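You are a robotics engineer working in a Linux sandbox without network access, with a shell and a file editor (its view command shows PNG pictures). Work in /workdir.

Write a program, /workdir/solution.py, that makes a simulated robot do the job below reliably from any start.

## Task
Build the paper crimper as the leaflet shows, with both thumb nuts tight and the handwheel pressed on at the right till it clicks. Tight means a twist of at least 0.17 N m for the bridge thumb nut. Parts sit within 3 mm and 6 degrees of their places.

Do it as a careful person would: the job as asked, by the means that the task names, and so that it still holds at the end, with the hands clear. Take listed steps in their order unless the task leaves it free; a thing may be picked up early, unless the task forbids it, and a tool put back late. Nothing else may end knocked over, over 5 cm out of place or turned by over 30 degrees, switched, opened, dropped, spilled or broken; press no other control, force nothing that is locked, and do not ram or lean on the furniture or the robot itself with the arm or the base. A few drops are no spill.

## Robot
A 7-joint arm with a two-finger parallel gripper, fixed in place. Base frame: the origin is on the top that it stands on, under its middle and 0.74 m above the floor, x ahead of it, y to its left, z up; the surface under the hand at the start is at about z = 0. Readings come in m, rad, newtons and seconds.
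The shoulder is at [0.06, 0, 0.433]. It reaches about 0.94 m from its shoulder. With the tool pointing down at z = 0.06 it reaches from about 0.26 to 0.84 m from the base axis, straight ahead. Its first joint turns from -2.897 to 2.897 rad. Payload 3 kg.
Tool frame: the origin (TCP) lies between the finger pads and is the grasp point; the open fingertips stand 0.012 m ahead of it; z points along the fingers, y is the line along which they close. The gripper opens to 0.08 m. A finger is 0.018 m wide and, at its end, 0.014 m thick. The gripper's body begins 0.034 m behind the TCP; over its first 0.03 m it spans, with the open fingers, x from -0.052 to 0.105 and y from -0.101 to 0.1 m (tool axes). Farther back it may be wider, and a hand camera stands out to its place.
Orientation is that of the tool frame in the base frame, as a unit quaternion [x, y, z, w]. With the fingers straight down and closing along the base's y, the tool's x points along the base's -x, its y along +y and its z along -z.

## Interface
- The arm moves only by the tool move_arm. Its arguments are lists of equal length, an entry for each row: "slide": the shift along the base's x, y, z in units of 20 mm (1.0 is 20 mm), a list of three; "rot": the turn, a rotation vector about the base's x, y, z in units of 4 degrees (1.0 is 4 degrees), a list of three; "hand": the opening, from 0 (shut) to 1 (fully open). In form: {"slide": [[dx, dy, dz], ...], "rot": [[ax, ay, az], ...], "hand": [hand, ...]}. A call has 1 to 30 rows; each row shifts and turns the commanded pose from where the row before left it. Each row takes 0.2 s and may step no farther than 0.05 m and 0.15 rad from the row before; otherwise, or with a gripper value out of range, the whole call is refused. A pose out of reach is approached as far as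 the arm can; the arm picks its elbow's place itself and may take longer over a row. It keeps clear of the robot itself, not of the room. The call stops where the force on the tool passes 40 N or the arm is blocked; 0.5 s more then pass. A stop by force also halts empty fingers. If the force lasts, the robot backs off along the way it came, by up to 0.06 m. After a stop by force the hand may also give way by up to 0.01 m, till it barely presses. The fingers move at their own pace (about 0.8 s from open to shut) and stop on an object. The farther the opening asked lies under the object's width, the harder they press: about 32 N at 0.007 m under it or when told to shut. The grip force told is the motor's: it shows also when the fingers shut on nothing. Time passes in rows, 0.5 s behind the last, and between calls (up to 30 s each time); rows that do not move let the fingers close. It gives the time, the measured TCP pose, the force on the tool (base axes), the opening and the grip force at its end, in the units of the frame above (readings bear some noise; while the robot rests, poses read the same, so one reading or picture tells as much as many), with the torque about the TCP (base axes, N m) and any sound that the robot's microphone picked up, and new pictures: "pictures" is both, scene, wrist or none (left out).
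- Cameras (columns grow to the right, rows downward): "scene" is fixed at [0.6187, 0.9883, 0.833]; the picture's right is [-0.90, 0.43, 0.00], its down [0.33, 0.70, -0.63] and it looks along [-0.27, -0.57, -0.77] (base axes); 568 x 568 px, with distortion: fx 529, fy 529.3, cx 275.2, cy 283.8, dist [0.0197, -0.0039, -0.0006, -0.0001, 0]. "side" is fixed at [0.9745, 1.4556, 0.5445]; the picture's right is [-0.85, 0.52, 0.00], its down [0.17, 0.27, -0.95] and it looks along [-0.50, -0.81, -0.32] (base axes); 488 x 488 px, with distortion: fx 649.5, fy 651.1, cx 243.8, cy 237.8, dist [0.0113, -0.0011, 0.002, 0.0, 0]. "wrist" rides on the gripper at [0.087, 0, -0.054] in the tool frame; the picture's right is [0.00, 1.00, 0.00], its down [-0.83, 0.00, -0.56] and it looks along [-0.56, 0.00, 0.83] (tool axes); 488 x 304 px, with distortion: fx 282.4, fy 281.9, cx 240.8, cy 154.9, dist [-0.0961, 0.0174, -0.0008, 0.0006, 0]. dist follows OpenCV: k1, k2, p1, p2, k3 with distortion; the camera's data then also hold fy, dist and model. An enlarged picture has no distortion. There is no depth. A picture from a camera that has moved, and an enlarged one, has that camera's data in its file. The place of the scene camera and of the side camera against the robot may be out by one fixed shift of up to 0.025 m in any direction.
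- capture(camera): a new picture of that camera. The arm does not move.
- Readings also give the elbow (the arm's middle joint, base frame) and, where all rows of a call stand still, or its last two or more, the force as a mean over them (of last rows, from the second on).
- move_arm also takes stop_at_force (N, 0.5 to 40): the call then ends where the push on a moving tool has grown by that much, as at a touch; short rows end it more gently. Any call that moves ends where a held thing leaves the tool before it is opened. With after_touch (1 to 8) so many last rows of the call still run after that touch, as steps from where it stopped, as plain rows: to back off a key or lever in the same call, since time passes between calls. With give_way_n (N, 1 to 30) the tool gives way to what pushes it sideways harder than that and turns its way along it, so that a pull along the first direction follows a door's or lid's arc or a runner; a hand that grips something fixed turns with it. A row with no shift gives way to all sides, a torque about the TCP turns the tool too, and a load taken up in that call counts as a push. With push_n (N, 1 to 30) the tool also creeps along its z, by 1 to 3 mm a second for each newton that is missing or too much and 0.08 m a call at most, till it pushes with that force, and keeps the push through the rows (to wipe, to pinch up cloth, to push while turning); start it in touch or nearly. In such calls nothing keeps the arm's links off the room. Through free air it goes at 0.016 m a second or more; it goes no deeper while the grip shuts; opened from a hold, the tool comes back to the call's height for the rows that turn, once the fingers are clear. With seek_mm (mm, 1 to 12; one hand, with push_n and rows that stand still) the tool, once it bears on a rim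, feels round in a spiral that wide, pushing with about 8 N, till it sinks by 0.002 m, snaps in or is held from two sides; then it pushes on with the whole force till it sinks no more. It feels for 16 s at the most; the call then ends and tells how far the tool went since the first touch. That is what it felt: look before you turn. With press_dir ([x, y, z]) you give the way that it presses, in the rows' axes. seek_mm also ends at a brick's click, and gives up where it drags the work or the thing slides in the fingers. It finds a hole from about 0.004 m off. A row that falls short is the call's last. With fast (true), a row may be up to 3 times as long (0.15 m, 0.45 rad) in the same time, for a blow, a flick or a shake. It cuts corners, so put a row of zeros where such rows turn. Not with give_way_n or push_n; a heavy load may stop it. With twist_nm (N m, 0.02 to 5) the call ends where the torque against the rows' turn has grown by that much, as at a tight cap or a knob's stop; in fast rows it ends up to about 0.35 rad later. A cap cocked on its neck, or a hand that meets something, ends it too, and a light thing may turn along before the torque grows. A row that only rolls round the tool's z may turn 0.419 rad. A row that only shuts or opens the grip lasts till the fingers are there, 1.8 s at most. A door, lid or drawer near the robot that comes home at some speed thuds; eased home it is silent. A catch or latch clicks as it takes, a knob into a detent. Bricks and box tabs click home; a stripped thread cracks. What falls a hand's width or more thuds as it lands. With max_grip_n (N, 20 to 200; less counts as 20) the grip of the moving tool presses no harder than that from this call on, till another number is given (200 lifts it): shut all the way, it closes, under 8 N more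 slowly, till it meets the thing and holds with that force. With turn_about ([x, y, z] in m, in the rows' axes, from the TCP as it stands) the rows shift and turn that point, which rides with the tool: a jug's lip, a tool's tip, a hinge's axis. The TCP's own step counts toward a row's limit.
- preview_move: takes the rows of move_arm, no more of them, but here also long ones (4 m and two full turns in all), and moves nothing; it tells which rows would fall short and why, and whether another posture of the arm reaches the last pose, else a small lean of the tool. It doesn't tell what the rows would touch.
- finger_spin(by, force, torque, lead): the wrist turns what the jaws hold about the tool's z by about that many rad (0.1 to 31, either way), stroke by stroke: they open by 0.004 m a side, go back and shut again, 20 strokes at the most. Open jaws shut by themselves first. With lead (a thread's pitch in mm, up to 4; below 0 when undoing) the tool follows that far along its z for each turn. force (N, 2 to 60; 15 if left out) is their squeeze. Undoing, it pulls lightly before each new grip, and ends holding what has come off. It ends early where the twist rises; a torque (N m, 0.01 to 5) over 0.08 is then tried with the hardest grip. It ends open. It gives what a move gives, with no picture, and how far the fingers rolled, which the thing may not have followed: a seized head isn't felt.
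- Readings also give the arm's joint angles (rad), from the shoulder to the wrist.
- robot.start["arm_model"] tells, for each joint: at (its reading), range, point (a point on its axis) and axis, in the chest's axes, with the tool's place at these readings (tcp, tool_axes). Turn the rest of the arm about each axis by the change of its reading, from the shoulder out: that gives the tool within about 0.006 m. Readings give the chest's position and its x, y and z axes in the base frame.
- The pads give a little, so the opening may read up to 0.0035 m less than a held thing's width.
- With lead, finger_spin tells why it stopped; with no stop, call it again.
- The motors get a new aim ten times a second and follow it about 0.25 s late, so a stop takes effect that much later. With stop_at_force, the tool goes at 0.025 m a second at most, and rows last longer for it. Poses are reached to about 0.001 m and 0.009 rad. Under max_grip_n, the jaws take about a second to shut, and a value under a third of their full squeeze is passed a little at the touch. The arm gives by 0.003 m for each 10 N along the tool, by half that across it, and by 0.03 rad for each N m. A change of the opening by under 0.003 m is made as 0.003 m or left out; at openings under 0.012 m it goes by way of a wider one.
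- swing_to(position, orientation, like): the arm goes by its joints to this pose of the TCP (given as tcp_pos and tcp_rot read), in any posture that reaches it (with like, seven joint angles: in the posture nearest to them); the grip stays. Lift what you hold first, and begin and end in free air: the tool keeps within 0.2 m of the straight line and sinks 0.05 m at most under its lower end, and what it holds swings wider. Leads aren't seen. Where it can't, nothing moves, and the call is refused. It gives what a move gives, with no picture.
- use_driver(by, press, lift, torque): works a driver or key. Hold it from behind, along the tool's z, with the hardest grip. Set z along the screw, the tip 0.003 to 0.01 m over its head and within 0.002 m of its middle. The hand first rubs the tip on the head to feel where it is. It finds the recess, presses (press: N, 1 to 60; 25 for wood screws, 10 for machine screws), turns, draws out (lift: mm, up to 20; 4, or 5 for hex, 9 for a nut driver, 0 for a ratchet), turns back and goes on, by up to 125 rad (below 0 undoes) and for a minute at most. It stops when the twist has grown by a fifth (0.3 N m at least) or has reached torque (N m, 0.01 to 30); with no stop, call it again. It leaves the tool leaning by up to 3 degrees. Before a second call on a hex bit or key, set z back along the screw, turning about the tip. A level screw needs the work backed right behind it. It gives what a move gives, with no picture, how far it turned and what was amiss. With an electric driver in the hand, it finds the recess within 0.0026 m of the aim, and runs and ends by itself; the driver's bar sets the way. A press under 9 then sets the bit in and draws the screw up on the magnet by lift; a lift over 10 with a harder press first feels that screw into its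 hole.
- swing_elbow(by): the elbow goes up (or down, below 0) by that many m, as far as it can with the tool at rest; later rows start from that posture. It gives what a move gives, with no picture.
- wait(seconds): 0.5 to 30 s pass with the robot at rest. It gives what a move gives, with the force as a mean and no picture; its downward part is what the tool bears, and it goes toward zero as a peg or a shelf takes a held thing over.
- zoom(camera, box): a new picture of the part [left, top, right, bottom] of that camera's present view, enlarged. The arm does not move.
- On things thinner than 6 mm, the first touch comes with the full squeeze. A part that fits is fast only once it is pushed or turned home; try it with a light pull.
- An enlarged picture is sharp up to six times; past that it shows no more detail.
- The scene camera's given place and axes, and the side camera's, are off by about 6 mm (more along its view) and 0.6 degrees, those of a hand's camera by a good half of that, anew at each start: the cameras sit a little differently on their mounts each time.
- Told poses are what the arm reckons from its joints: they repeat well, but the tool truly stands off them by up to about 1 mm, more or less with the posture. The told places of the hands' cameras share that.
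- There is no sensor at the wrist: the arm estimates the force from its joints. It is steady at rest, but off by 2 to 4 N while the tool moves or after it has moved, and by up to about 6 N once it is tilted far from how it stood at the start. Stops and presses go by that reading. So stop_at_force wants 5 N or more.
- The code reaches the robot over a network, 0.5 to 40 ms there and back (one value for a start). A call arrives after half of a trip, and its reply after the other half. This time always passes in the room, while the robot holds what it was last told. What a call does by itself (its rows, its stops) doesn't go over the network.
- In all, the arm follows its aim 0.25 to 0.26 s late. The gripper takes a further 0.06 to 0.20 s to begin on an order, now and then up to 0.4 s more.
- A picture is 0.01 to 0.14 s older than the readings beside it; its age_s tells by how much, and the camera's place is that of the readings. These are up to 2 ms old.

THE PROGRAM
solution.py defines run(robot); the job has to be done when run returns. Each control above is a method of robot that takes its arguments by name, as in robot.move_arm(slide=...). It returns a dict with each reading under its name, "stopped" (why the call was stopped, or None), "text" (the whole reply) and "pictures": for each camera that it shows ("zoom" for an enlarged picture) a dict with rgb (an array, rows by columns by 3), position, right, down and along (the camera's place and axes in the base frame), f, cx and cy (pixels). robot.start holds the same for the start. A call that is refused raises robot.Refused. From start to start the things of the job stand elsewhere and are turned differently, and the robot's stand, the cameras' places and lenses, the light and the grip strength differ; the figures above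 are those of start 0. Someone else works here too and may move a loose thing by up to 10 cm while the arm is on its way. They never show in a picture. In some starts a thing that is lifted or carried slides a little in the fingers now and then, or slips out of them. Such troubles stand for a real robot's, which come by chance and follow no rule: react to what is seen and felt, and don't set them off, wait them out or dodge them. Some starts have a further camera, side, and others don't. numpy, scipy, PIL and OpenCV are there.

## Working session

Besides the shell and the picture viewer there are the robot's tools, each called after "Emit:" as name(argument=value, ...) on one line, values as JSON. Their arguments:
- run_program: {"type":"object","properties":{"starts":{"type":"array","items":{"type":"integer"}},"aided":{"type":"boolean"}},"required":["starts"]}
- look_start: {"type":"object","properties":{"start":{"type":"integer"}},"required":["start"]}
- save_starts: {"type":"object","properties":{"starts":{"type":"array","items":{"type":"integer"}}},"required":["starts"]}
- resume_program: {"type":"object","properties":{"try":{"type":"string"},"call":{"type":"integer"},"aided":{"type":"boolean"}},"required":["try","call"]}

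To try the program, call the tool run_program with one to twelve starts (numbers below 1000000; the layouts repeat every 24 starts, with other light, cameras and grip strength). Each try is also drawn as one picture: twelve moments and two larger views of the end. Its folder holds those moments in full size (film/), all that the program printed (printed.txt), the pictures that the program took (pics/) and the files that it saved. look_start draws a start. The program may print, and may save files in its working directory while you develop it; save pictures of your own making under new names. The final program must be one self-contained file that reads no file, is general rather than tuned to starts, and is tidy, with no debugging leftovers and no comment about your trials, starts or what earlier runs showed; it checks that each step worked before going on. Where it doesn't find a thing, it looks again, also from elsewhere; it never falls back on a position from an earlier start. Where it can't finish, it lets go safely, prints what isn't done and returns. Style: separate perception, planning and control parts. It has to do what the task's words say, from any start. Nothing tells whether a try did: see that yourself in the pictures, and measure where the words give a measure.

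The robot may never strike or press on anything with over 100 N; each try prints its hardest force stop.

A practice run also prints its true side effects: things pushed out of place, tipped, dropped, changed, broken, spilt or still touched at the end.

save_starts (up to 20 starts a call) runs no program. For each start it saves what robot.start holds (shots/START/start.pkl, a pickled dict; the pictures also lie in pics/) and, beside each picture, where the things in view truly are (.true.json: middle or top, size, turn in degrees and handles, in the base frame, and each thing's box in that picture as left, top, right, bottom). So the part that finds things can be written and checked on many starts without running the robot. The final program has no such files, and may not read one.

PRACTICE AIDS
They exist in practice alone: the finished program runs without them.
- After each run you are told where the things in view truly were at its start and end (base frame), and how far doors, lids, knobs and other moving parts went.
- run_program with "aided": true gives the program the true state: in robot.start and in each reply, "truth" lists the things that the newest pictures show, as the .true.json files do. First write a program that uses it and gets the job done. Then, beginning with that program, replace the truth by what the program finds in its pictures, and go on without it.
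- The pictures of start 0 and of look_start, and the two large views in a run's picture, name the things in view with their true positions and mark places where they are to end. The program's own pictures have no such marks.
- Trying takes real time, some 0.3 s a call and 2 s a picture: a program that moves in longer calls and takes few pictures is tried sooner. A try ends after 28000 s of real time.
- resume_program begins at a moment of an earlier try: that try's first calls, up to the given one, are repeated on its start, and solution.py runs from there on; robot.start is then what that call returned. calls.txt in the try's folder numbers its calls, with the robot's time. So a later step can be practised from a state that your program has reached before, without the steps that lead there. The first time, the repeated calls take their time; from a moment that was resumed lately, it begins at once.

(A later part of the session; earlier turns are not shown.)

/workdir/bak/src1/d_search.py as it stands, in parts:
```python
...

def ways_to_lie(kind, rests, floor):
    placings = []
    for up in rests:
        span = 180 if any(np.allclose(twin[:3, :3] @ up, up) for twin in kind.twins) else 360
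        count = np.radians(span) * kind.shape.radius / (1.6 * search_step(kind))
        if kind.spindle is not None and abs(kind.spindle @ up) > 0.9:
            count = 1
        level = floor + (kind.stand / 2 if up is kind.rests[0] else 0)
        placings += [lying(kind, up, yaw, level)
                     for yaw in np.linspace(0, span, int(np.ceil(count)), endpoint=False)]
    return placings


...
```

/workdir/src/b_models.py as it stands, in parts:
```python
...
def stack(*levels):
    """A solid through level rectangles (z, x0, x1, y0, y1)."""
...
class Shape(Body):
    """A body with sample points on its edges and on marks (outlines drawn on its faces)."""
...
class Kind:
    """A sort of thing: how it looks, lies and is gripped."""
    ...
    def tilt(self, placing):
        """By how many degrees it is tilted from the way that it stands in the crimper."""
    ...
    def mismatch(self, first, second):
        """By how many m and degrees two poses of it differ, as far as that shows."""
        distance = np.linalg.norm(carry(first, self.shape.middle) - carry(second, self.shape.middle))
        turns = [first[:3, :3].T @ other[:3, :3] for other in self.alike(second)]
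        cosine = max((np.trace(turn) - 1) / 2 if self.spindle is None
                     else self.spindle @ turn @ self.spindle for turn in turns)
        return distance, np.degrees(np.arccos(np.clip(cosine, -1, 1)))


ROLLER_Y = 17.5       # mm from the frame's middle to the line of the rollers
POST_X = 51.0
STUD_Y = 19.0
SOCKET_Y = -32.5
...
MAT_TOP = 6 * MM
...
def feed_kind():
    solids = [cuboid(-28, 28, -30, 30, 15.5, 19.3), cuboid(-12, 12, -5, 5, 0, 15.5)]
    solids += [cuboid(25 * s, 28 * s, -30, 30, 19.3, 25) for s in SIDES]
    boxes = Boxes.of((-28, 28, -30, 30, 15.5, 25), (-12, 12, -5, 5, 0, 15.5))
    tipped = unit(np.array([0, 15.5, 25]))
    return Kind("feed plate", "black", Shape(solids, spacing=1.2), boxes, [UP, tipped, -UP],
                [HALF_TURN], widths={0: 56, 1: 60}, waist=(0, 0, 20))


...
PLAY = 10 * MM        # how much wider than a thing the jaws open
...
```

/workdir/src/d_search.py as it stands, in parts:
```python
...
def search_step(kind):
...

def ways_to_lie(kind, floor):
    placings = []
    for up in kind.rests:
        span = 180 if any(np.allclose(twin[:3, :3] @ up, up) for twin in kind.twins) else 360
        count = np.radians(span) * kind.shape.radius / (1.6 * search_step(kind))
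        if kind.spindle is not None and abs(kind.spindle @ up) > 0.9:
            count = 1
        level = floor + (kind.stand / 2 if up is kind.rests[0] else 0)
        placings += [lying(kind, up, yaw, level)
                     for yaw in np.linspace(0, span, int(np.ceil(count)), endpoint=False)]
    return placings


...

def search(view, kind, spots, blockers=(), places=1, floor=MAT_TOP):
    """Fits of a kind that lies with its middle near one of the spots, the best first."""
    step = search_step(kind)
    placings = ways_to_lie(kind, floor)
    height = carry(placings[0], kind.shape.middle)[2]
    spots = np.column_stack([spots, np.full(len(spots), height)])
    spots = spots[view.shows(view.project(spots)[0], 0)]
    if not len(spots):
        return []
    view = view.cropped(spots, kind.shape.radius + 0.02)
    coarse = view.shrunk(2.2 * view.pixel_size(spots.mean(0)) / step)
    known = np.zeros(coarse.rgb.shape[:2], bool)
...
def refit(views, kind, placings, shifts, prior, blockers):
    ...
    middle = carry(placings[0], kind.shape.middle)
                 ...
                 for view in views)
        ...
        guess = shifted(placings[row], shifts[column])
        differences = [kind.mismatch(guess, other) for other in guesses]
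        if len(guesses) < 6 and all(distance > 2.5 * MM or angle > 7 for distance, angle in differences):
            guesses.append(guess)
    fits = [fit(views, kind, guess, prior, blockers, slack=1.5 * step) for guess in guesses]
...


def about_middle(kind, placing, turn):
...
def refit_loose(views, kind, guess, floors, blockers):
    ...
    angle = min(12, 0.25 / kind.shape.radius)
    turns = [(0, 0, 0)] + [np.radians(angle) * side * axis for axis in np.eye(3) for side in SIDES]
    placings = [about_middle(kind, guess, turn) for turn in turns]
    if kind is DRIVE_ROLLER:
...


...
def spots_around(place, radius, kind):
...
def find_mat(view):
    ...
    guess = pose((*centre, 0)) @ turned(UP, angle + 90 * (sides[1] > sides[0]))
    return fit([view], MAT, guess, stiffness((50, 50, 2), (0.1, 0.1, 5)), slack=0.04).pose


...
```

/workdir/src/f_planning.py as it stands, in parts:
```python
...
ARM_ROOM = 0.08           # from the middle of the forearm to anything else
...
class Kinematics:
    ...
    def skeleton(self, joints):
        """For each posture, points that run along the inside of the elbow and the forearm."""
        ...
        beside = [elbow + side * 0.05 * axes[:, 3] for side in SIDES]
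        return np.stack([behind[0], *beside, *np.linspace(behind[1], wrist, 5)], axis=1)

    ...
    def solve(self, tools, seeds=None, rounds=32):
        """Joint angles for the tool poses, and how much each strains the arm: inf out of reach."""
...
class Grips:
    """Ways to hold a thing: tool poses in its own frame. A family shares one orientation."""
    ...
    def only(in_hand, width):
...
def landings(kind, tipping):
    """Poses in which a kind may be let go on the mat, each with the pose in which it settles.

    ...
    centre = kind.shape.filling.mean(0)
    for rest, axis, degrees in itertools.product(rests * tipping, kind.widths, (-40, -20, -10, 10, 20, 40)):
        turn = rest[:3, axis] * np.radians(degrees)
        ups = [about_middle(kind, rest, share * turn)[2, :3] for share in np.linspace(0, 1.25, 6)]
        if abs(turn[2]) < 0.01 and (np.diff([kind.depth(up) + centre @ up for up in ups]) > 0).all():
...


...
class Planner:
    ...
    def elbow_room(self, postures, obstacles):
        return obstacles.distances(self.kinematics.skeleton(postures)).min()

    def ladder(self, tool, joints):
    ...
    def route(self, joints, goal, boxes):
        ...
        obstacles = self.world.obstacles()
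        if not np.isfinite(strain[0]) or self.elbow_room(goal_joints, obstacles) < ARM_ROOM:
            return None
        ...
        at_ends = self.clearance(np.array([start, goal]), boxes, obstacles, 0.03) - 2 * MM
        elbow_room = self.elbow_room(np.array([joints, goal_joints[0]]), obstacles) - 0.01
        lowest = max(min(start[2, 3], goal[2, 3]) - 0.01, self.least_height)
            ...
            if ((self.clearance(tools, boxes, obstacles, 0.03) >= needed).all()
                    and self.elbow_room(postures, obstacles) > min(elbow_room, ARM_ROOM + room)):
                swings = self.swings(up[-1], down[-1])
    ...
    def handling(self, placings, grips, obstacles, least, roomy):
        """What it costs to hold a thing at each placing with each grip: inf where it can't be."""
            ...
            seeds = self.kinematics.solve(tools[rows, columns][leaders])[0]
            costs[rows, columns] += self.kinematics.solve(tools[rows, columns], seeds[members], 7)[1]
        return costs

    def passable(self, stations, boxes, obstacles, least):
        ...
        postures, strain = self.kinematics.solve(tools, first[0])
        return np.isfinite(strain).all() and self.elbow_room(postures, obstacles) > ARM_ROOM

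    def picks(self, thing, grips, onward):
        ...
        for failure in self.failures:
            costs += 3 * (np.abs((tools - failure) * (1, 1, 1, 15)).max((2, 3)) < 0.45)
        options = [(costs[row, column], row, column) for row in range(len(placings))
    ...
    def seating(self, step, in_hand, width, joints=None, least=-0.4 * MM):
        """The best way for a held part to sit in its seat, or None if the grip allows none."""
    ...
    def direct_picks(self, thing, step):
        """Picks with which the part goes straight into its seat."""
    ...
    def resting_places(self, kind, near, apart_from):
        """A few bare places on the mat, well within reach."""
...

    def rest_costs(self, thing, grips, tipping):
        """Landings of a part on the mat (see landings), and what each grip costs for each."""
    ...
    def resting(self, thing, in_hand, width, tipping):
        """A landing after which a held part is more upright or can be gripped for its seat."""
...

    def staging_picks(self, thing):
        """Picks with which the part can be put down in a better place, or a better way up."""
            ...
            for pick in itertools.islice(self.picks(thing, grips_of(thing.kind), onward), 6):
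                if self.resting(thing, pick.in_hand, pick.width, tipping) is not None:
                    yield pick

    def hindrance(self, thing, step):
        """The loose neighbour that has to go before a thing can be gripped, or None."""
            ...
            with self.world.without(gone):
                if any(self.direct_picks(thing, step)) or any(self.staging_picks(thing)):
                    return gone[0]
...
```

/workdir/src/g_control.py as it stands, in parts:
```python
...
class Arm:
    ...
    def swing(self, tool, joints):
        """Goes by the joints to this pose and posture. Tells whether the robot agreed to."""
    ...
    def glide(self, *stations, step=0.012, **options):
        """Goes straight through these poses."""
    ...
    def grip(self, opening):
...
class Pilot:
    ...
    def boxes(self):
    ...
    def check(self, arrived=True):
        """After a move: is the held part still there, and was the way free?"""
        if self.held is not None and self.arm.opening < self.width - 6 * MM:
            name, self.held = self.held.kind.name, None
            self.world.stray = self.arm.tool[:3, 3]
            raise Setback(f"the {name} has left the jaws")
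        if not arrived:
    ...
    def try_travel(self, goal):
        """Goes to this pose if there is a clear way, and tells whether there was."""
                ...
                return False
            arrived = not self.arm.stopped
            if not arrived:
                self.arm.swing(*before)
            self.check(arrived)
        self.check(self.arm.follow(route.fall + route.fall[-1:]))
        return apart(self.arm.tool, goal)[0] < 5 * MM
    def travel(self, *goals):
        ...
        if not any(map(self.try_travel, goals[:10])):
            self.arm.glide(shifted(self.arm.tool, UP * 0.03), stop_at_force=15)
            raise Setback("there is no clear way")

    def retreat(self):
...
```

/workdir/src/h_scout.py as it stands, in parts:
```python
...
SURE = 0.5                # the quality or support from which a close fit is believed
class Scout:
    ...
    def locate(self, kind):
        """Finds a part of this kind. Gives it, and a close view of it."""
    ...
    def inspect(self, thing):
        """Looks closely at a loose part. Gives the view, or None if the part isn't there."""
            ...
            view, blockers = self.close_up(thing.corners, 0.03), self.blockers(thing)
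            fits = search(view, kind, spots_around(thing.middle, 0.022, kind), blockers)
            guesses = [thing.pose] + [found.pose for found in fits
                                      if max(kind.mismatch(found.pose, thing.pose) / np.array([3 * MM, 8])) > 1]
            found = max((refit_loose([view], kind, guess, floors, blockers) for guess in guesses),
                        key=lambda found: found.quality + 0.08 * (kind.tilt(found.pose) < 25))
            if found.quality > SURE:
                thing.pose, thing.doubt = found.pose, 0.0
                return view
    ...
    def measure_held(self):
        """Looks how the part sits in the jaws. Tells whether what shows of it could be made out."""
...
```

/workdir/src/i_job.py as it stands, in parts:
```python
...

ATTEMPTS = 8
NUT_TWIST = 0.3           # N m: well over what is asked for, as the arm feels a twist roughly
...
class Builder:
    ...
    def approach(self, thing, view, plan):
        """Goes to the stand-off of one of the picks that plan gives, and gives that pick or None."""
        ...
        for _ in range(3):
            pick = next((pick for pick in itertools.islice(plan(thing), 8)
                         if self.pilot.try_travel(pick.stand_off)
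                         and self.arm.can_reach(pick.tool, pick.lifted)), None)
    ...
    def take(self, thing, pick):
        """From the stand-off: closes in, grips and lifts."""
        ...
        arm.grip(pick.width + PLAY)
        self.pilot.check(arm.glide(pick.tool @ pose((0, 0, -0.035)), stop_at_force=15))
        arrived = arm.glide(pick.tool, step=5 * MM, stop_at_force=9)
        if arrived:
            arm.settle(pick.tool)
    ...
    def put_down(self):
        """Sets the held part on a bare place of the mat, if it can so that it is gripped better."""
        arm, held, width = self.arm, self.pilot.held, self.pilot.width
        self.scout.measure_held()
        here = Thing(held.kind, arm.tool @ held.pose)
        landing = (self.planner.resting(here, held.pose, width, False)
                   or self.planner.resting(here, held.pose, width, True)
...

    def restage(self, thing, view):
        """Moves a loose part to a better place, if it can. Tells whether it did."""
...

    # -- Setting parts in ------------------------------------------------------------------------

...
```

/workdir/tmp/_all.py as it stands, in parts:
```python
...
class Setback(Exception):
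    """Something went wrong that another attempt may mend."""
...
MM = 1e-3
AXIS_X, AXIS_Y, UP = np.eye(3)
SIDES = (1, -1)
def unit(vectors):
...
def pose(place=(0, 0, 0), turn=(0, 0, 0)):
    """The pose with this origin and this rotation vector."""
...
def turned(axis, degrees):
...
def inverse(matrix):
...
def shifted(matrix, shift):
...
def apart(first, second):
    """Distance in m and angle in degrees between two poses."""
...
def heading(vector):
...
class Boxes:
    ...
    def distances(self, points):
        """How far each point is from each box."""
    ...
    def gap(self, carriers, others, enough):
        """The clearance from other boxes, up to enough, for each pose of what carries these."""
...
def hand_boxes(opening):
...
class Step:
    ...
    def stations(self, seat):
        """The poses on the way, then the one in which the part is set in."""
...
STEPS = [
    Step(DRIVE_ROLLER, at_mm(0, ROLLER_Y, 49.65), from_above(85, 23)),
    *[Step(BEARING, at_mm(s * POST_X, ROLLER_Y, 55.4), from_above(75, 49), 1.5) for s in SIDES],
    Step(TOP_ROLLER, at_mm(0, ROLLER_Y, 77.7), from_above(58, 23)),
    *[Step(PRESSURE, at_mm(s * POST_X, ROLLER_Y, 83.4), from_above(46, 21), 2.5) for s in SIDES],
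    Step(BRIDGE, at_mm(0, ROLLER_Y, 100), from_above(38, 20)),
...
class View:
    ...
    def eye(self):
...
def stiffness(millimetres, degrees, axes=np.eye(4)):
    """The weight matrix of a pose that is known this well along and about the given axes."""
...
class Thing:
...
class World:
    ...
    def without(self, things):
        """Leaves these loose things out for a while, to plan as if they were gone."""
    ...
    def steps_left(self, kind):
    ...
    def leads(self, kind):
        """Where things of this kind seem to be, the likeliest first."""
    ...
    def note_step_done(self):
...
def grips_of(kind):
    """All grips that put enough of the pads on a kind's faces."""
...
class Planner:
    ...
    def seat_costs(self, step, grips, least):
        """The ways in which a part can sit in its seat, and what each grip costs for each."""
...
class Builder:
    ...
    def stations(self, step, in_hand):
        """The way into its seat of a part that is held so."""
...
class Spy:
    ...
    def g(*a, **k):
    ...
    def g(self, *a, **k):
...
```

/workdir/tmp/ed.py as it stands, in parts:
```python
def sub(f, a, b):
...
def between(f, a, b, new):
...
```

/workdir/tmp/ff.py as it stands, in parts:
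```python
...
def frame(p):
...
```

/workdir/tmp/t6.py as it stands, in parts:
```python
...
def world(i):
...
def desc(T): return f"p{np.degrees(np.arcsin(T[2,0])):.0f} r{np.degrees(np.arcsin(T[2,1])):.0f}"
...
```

View /workdir/tmp/a.png

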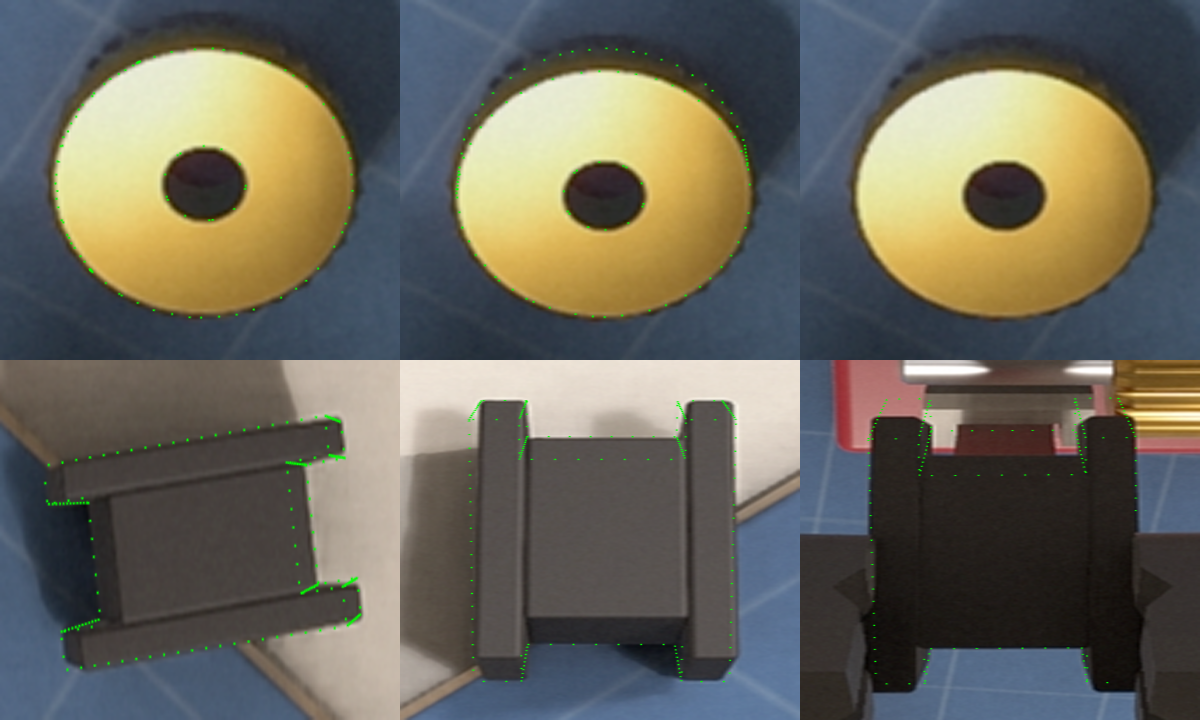

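```bash
cd /workdir; cat > tmp/e1.py <<'E'
from ed import *
# models
sub('src/b_models.py','''    tipped = unit(np.array([0, 15.5, 25]))
    return Kind("feed plate", "black", Shape(solids, spacing=1.2), boxes,''','''    lines = [stack((19.3, x - 0.3, x + 0.3, -27.5, 27.5))[[0, 1, 3, 2]] for x in (-19.05, 0, 19.05)]
    tipped = unit(np.array([0, 15.5, 25]))
    return Kind("feed plate", "black", Shape(solids, lines, 1.2), boxes,''')
# search
sub('src/d_search.py','''def ways_to_lie(kind, floor):
    placings = []
    for up in kind.rests:''','''def ways_to_lie(kind, rests, floor):
    placings = []
    for up in rests:''')
sub('src/d_search.py','''def search(view, kind, spots, blockers=(), places=1, floor=MAT_TOP):
    """Fits of a kind that lies with its middle near one of the spots, the best first."""
    step = search_step(kind)
    placings = ways_to_lie(kind, floor)''','''def search(view, kind, spots, blockers=(), places=1, floor=MAT_TOP, rests=None):
    """Fits of a kind that lies with its middle near one of the spots, the best first."""
    step = search_step(kind)
    placings = ways_to_lie(kind, rests or kind.rests, floor)''')
sub('src/d_search.py','''    turns = [(0, 0, 0)] + [np.radians(angle) * side * axis for axis in np.eye(3) for side in SIDES]
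''','''    turns = [(0, 0, 0)] + [np.radians(angle) * count * axis
                           for axis in np.eye(3) for count in (1, -1, 2.3, -2.3)]
''')
# world
sub('src/d_search.py','stiffness((50, 50, 2), (0.1, 0.1, 5)), slack=0.04).pose','stiffness((50, 50, 0.02), (0.01, 0.01, 5)), slack=0.04).pose')
# scout
between('src/h_scout.py','            fits = search(view, kind, spots_around(thing.middle, 0.022','            found = max((refit_loose','''            spots, guesses = spots_around(thing.middle, 0.022, kind), [thing.pose]
            for up in kind.rests:
                guesses += [found.pose for found in search(view, kind, spots, blockers, rests=[up])
                            if not any(kind.matches(found.pose, guess) for guess in guesses)]
''')
sub('src/b_models.py','''        return distance, np.degrees(np.arccos(np.clip(cosine, -1, 1)))
''','''        return distance, np.degrees(np.arccos(np.clip(cosine, -1, 1)))

    def matches(self, first, second):
        distance, angle = self.mismatch(first, second)
        return distance < 3 * MM and angle < 8
''')
sub('src/d_search.py','''        differences = [kind.mismatch(guess, other) for other in guesses]
        if len(guesses) < 6 and all(distance > 2.5 * MM or angle > 7 for distance, angle in differences):
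''','''        if len(guesses) < 6 and not any(kind.matches(guess, other) for other in guesses):
''')
sub('src/b_models.py','return distance < 3 * MM and angle < 8','return distance < 2.5 * MM and angle < 7')
sub('src/h_scout.py','''            if found.quality > SURE:
                thing.pose, thing.doubt''','''            if found.quality > SURE and found.seen > 0.5:
                thing.pose, thing.doubt''')
# planning
sub('src/f_planning.py','''        return np.stack([behind[0], *beside, *np.linspace(behind[1], wrist, 5)], axis=1)''','''        forearm = np.linspace(behind[1], wrist, 5)
        bulge = forearm[3:] + 0.08 * axes[:, 5]
        return np.stack([behind[0], *beside, *forearm, *bulge], axis=1)''')
sub('src/f_planning.py','''        return obstacles.distances(self.kinematics.skeleton(postures)).min()
''','''        """For each posture, how far the inside of the arm is from the obstacles and the mat."""
        points = self.kinematics.skeleton(postures)
        return np.minimum(obstacles.distances(points).min(2), points[..., 2] - MAT_TOP).min(1)
''')
sub('src/f_planning.py','self.elbow_room(goal_joints, obstacles) < ARM_ROOM','self.elbow_room(goal_joints, obstacles)[0] < ARM_ROOM')
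sub('src/f_planning.py','goal_joints[0]]), obstacles) - 0.01','goal_joints[0]]), obstacles).min() - 0.01')
sub('src/f_planning.py','and self.elbow_room(postures, obstacles) > min(elbow_room','and self.elbow_room(postures, obstacles).min() > min(elbow_room')
sub('src/f_planning.py','self.elbow_room(postures, obstacles) > ARM_ROOM','self.elbow_room(postures, obstacles).min() > ARM_ROOM')
sub('src/f_planning.py','''            costs[rows, columns] += self.kinematics.solve(tools[rows, columns], seeds[members], 7)[1]
''','''            cramped = np.where(self.elbow_room(seeds, obstacles) < ARM_ROOM, np.inf, 0)
            strain = self.kinematics.solve(tools[rows, columns], seeds[members], 7)[1]
            costs[rows, columns] += strain + cramped[members]
''')
sub('src/f_planning.py','''            costs += 3 * (np.abs((tools - failure) * (1, 1, 1, 15)).max((2, 3)) < 0.45)''','''            costs[np.abs((tools - failure) * (1, 1, 1, 15)).max((2, 3)) < 0.45] = np.inf''')
sub('src/f_planning.py','''(-40, -20, -10, 10, 20, 40)):
        turn = rest[:3, axis] * np.radians(degrees)
        ups = [about_middle(kind, rest, share * turn)[2, :3] for share in np.linspace(0, 1.25, 6)]''','''(-48, -35, -20, -10, 10, 20, 35, 48)):
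        turn = rest[:3, axis] * np.radians(degrees)
        shares = np.linspace(0, 1 + 6 / abs(degrees), 9)
        ups = [about_middle(kind, rest, share * turn)[2, :3] for share in shares]''')
between('src/f_planning.py','    def rest_costs(self','    def staging_picks','''    def rest_costs(self, thing, grips, tipping, height=0):
        """Landings of a part on the mat (see landings), and what each grip costs for each."""
        kind, pairs, extras = thing.kind, [], []
        places = self.resting_places(kind, thing.middle, thing)[:2 if tipping else 3]
        for rank, place in enumerate(places):
            for yaw, (release, rest) in itertools.product(range(0, 360, 45 if tipping else 30),
                                                          landings(kind, tipping)):
                pairs.append(pose(place) @ turned(UP, yaw) @ np.array([release, rest]))
                extras.append(0.4 * rank + kind.tilt(rest) / 20 + apart(release, rest)[1] / 20)
        if not pairs:
            raise Setback("no bare place is seen on the mat")
        pairs, obstacles = np.array(pairs), self.world.obstacles(thing)
        extras += np.where(kind.boxes.gap(pairs[:, 0], obstacles, 0.01) < 8 * MM, np.inf, 0)
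        costs = self.handling(shifted(pairs[:, 0], UP * height), grips, obstacles, 4 * MM, 0.02)
        return pairs, costs + extras[:, None]

    def restings(self, thing, in_hand, width, tipping, height=0):
        """The best few landings of a held part."""
        pairs, costs = self.rest_costs(thing, Grips.only(in_hand, width), tipping, height)
        return pairs[np.argsort(costs[:, 0])[:min(np.isfinite(costs).sum(), 8)]]

    def useful_restings(self, thing, in_hand, width, tipping):
        """Landings after which a held part is more upright or can be gripped for its seat."""
        kind = thing.kind
        for release, rest in self.restings(thing, in_hand, width, tipping):
            with self.world.without([thing]):
                useful = (kind.tilt(rest) < kind.tilt(thing.pose) - 25
                          or any(self.direct_picks(Thing(kind, rest), self.world.steps_left(kind)[0])))
            if useful:
                yield release, rest

    def ways_to_put_down(self, thing, in_hand, width):
        """Useful landings of a held part, then others, then those that leave it a little drop."""
        for tipping in (False, True):
            yield from self.useful_restings(thing, in_hand, width, tipping)
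        for height in (0, 5 * MM, 20 * MM):
            yield from map(tuple, self.restings(thing, in_hand, width, True, height))

''')
sub('src/f_planning.py','if self.resting(thing, pick.in_hand, pick.width, tipping) is not None:','if any(self.useful_restings(thing, pick.in_hand, pick.width, tipping)):')
sub('src/f_planning.py','''    def hindrance(self, thing, step):''','''    def useful_picks(self, thing, step):
        yield from itertools.islice(self.direct_picks(thing, step), 8)
        yield from self.staging_picks(thing)

    def hindrance(self, thing, step):''')
sub('src/f_planning.py','if any(self.direct_picks(thing, step)) or any(self.staging_picks(thing)):','if any(self.useful_picks(thing, step)):')
# control
sub('src/g_control.py','''        if self.held is not None and self.arm.opening < self.width - 6 * MM:
            name, self.held = self.held.kind.name, None
            self.world.stray = self.arm.tool[:3, 3]
''','''        if self.held is not None and ("left the tool" in str(self.arm.stopped)
                                      or self.arm.opening < self.width - 6 * MM):
            name, self.held = self.held.kind.name, None
            self.world.stray = self.arm.tool[:3, 3]
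            self.arm.grip(self.width + PLAY)
''')
sub('src/g_control.py','''            arrived = not self.arm.stopped
            if not arrived:
                self.arm.swing(*before)
            self.check(arrived)
''','''            self.check()
            if self.arm.stopped:
                self.arm.swing(*before)
                self.check(arrived=False)
''')
# job
sub('src/i_job.py','ATTEMPTS = 8','ATTEMPTS = 12')
sub('src/i_job.py','''            pick = next((pick for pick in itertools.islice(plan(thing), 8)
                         if self.pilot.try_travel(pick.stand_off)''','''            pick = next((pick for pick in plan(thing) if self.pilot.try_travel(pick.stand_off)''')
sub('src/i_job.py','''        self.pilot.check(arm.glide(pick.tool @ pose((0, 0, -0.035)), stop_at_force=15))
        arrived = arm.glide(pick.tool, step=5 * MM, stop_at_force=9)
''','''        arrived = (arm.glide(pick.tool @ pose((0, 0, -0.035)), stop_at_force=15)
                   and arm.glide(pick.tool, step=5 * MM, stop_at_force=9))
''')
between('src/i_job.py','        landing = (self.planner.resting(','        self.scout.measure_held()\n        placing = tool','''        for release, rest in self.planner.ways_to_put_down(here, held.pose, width):
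            tool = release @ inverse(held.pose)
            if self.pilot.try_travel(shifted(tool, UP * 0.03)):
                break
        else:
            self.pilot.rise()
            raise Setback(f"there is no place for the {held.kind.name}")
''')
sub('src/g_control.py','''            self.arm.glide(shifted(self.arm.tool, UP * 0.03), stop_at_force=15)
            raise Setback("there is no clear way")
''','''            self.rise()
            raise Setback("there is no clear way")

    def rise(self):
        """Takes the hand a little way up, out of a tight place."""
        self.arm.glide(shifted(self.arm.tool, UP * 0.03), stop_at_force=15)
''')
between('src/i_job.py','    def restage(self','    # -- Setting parts in','''    def clear_away(self, thing):
        """Moves a part that is in the way, unless a close look is needed first or it can't be."""
        was_doubtful, view = thing.doubt, self.scout.inspect(thing)
        if view is None or was_doubtful:
            return True
        pick = self.approach(thing, view, self.planner.staging_picks)
        if pick is not None:
            self.take(thing, pick)
            self.put_down()
        return pick is not None

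    def fetch(self, step):
        """Gets the step's part into the jaws, with a grip that lets it go into its seat."""
        planner = self.planner
        for _ in range(6):
            thing, view = self.scout.locate(step.kind)
            pick = self.approach(thing, view, lambda part: planner.useful_picks(part, step))
            if pick is not None:
                self.take(thing, pick)
                if planner.seating(step, pick.in_hand, pick.width, least=0.5 * MM) is not None:
                    return
                self.put_down()
            elif (other := planner.hindrance(thing, step)) is None or not self.clear_away(other):
                break
        thing.quality /= 2
        planner.failures.clear()
        raise Setback(f"the {step.kind.name} can't be gripped")

''')
E
cd tmp; python e1.py; cd ..; ./build.sh dev; cd tmp;  (timeout 550 python t6.py 0 2 4 6 8 10 > t6a.txt 2>&1 &) ; timeout 550 python t6.py 1 3 5 7 11 > t6b.txt 2>&1; sleep 15; cat t6a.txt t6b.txt | sed 's/ w[0-9]* \[[^]]*\]//g; s/ t[0-4] / /g; s/ p-\?0 r-\?0//g'
```

```text
2561 solution.py
0 | driv r0.74 c1.1 | bear r0.57 c2.0 | bear r0.73 c1.9 | top r0.32 p10 r0 c0.5 | pres r0.43 STAGE p37 r-11 c5.1 | pres r0.49 STAGE p20 r0 c2.0 | brid r0.47 c0.5 | nut r0.35 c0.6 | nut r0.78 STAGE p-10 r0 c1.7 | plat r0.79 STAGE p7 r-2 c1.0 | hand r0.85 STAGE p-30 r0 c5.9 t2
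2 | driv r0.68 c0.6 | bear r0.38 c2.7 | bear r0.67 STAGE p-20 r0 c1.8 | top r0.27 p10 r0 c1.0 | pres r0.75 p-10 r0 c2.3 | pres r0.50 STAGE p10 r0 c0.8 | brid r0.43 c0.4 | nut r0.29 c1.4 | nut r0.72 c0.1 | plat r0.74 c0.8 | hand r0.79 p-20 r0 c2.0 t1
4 | driv r0.72 c0.6 | bear r0.50 p50 r0 c4.6 | bear r0.51 c1.9 | top r0.30 p10 r0 c0.6 | pres r0.40 c1.3 | pres r0.78 p-10 r0 c1.7 | brid r0.44 c0.5 | nut r0.32 c1.4 | nut r0.83 STAGE p-20 r0 c4.6 | plat r0.73 p0 r2 c0.6 | hand r0.83 STAGE p-30 r0 c2.7 t2
6 | driv r0.65 c0.6 | bear r0.68 c1.9 | bear r0.27 p-20 r0 c3.7 | top r0.22 p0 r15 c2.2 | pres r0.81 STAGE NONE | pres r0.21 p-20 r0 c3.2 | brid r0.37 c0.5 | nut r0.21 STAGE p-20 r0 c2.6 | nut r0.66 c0.6 | plat r0.65 c0.8 | hand r0.75 p10 r-15 c2.8 t1
8 | driv r0.66 c0.6 | bear r0.35 c2.2 | bear r0.66 p-10 r0 c2.7 | top r0.24 p10 r0 c1.5 | pres r0.82 STAGE p-30 r0 c3.1 | pres r0.37 c1.4 | brid r0.38 c0.5 | nut r0.31 c1.7 | nut r0.77 c1.2 | plat r0.44 p-10 r0 c0.5 | hand r0.77 STAGE p-10 r0 c0.1 t2
10 | driv r0.66 c0.6 | bear r0.43 c1.9 | bear r0.42 c1.9 | top r0.24 STAGE p50 r0 c5.2 | pres r0.37 c1.3 | pres r0.60 p6 r-1 c1.3 | brid r0.40 c0.5 | nut r0.31 c1.5 | nut r0.70 c0.7 | plat r0.81 p10 r0 c1.5 | hand r0.77 p10 r-15 c4.6 t1
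1 | driv r0.67 c0.7 | bear r0.76 c2.0 | bear r0.34 c2.2 | top r0.28 p10 r0 c0.9 | pres r0.49 c1.3 | pres r0.70 c1.6 | brid r0.45 c0.5 | nut r0.28 c2.0 | nut r0.71 c0.7 | plat r0.81 STAGE p20 r0 c2.0 | hand r0.79 STAGE p-10 r0 c0.4 t2
3 | driv r0.66 c0.6 | bear r0.70 c1.9 | bear r0.29 c3.8 | top r0.26 p0 r15 c1.4 | pres r0.52 c1.3 | pres r0.80 STAGE NONE | brid r0.42 c0.5 | nut r0.78 STAGE p-10 r0 c1.3 | nut r0.33 c0.8 | plat r0.63 p-10 r0 c2.3 | hand r0.78 p-30 r0 c1.6 t1
5 | driv r0.65 p0 r15 c1.3 | bear r0.55 c2.7 | bear r0.29 c3.1 | top r0.22 p0 r15 c2.4 | pres r0.36 STAGE p-10 r0 c2.2 | pres r0.82 STAGE NONE | brid r0.37 c0.6 | nut r0.72 c0.8 | nut r0.30 c2.1 | plat r0.67 p-10 r0 c0.4 | hand r0.75 p10 r-15 c2.8 t1
7 | driv r0.66 c1.0 | bear r0.56 c2.5 | bear r0.29 c3.6 | top r0.24 p10 r0 c1.6 | pres r0.84 p-30 r0 c6.0 | pres r0.38 p30 r0 c4.4 | brid r0.39 c0.5 | nut r0.82 STAGE p-20 r0 c2.9 | nut r0.30 c1.8 | plat r0.64 c1.8 | hand r0.76 STAGE NONE t53
11 | driv r0.62 c0.6 | bear r0.77 c2.1 | bear r0.37 c2.0 | top r0.24 p-0 r15 c1.7 | pres r0.47 c1.3 | pres r0.31 STAGE p10 r0 c1.4 | brid r0.41 c0.5 | nut r0.25 STAGE p10 r0 c2.3 | nut r0.73 c1.0 | plat r0.68 p10 r0 c2.3 | hand r0.74 p10 r0 c2.6 t1
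```

```bash
cd /workdir/tmp; cat > t.py <<'E'
from t6 import *
np.set_printoptions(precision=2,suppress=True,linewidth=170)
def upto(i,n):
    s,W=world(i); P=Planner(s,W)
    for st in STEPS[:n]: W.loose.remove(W.leads(st.kind)[0]); W.note_step_done()
    return s,W,P
if __name__=='__main__':
  for i,n in ((7,10),(9,9)):
    s,W,P=upto(i,n); st=STEPS[n]; th=W.leads(st.kind)[0]; W.loose.remove(th); g=grips_of(st.kind); K=P.kinematics
    print('frame',W.frame.middle,heading(W.frame.pose[:3,0]),'part',th.middle)
    seats,c=P.seat_costs(st,g,0.6*MM); print('finite',np.isfinite(c).sum())
    ob=W.obstacles(); done=set()
    for k in np.argsort(c,axis=None)[:3000]:
        r,col=np.unravel_index(k,c.shape)
        if not np.isfinite(c[r,col]): break
        way=np.array([W.frame.pose@x@g.tools[col] for x in st.stations(seats[r])]); key=tuple(np.round(way[-1][:3,:3].ravel(),1))
        if key in done: continue
        done.add(key); q,sn=K.solve(way)
        print(round(c[r,col],1),desc(way[-1]),'q',q[-1],'strain',sn,'room',P.elbow_room(q,ob),'gap',hand_boxes(g.widths[col]).gap(way,ob,.01)*1e3)
        if len(done)>5: break
E
python t.py; cp t.py up.py; cp ../shots/9/pics/*scene.png a.png 2>/dev/null || ls ../shots/9/pics
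```

```text
frame [0.46 0.17 0.07] 144.9717996595428 part [0.77 0.28 0.03]
finite 0
frame [ 0.24 -0.26  0.07] -166.9898175014711 part [ 0.4  -0.19  0.02]
finite 120
1.2 p-10 r0 q [-1.12  0.4   0.17  2.92 -0.   -0.01 -2.76] strain [ inf 1.6  1.4  1.16] room [0.13 0.11 0.12 0.12] gap [10.   10.   10.    4.06]
1.2 p10 r-0 q [-1.12  0.4   0.17  2.92 -0.   -0.01  0.39] strain [ inf 1.6  1.4  1.16] room [0.13 0.11 0.12 0.12] gap [10.   10.   10.    4.06]
1.7 p0 r-0 q [-0.89  0.48  0.    2.95 -0.   -0.29  0.45] strain [ inf 2.19 1.82 1.73] room [0.13 0.1  0.07 0.09] gap [10.  10.   7.9  4.2]
```

View /workdir/tmp/a.png

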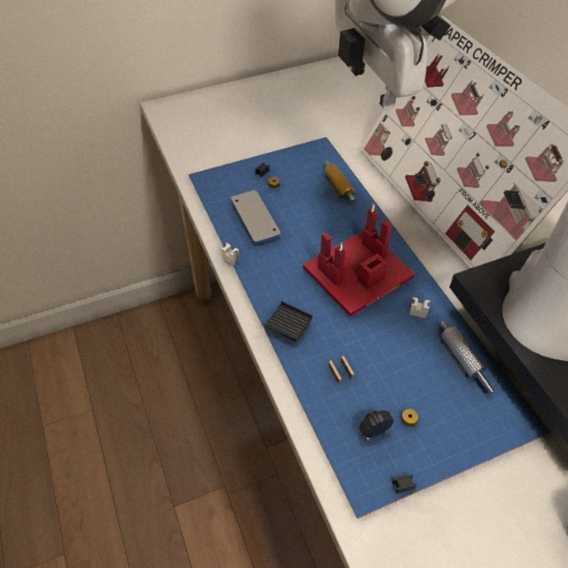

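```bash
cd /workdir; ls; wc -l src/*; cat build.sh; ls runs | tail -5
```

```text
__pycache__
bak
build.sh
dev
dt
pics
runs
shots
solution.py
src
start0
tmp
   175 src/a_geometry.py
   386 src/b_models.py
   272 src/c_vision.py
   290 src/d_search.py
   207 src/e_world.py
   463 src/f_planning.py
   154 src/g_control.py
   218 src/h_scout.py
   303 src/i_job.py
  2468 total
#!/bin/bash
# build.sh [dev [extra.py]]
cd /workdir; cat src/[a-z]_*.py > solution.py
if [ "$1" = dev ]; then cat dev/tail.py >> solution.py; [ -n "$2" ] && cat "$2" >> solution.py; fi
python -m py_compile solution.py && wc -l solution.py
027_start2
028_start0
028_start3
028_start4
028_start5
```

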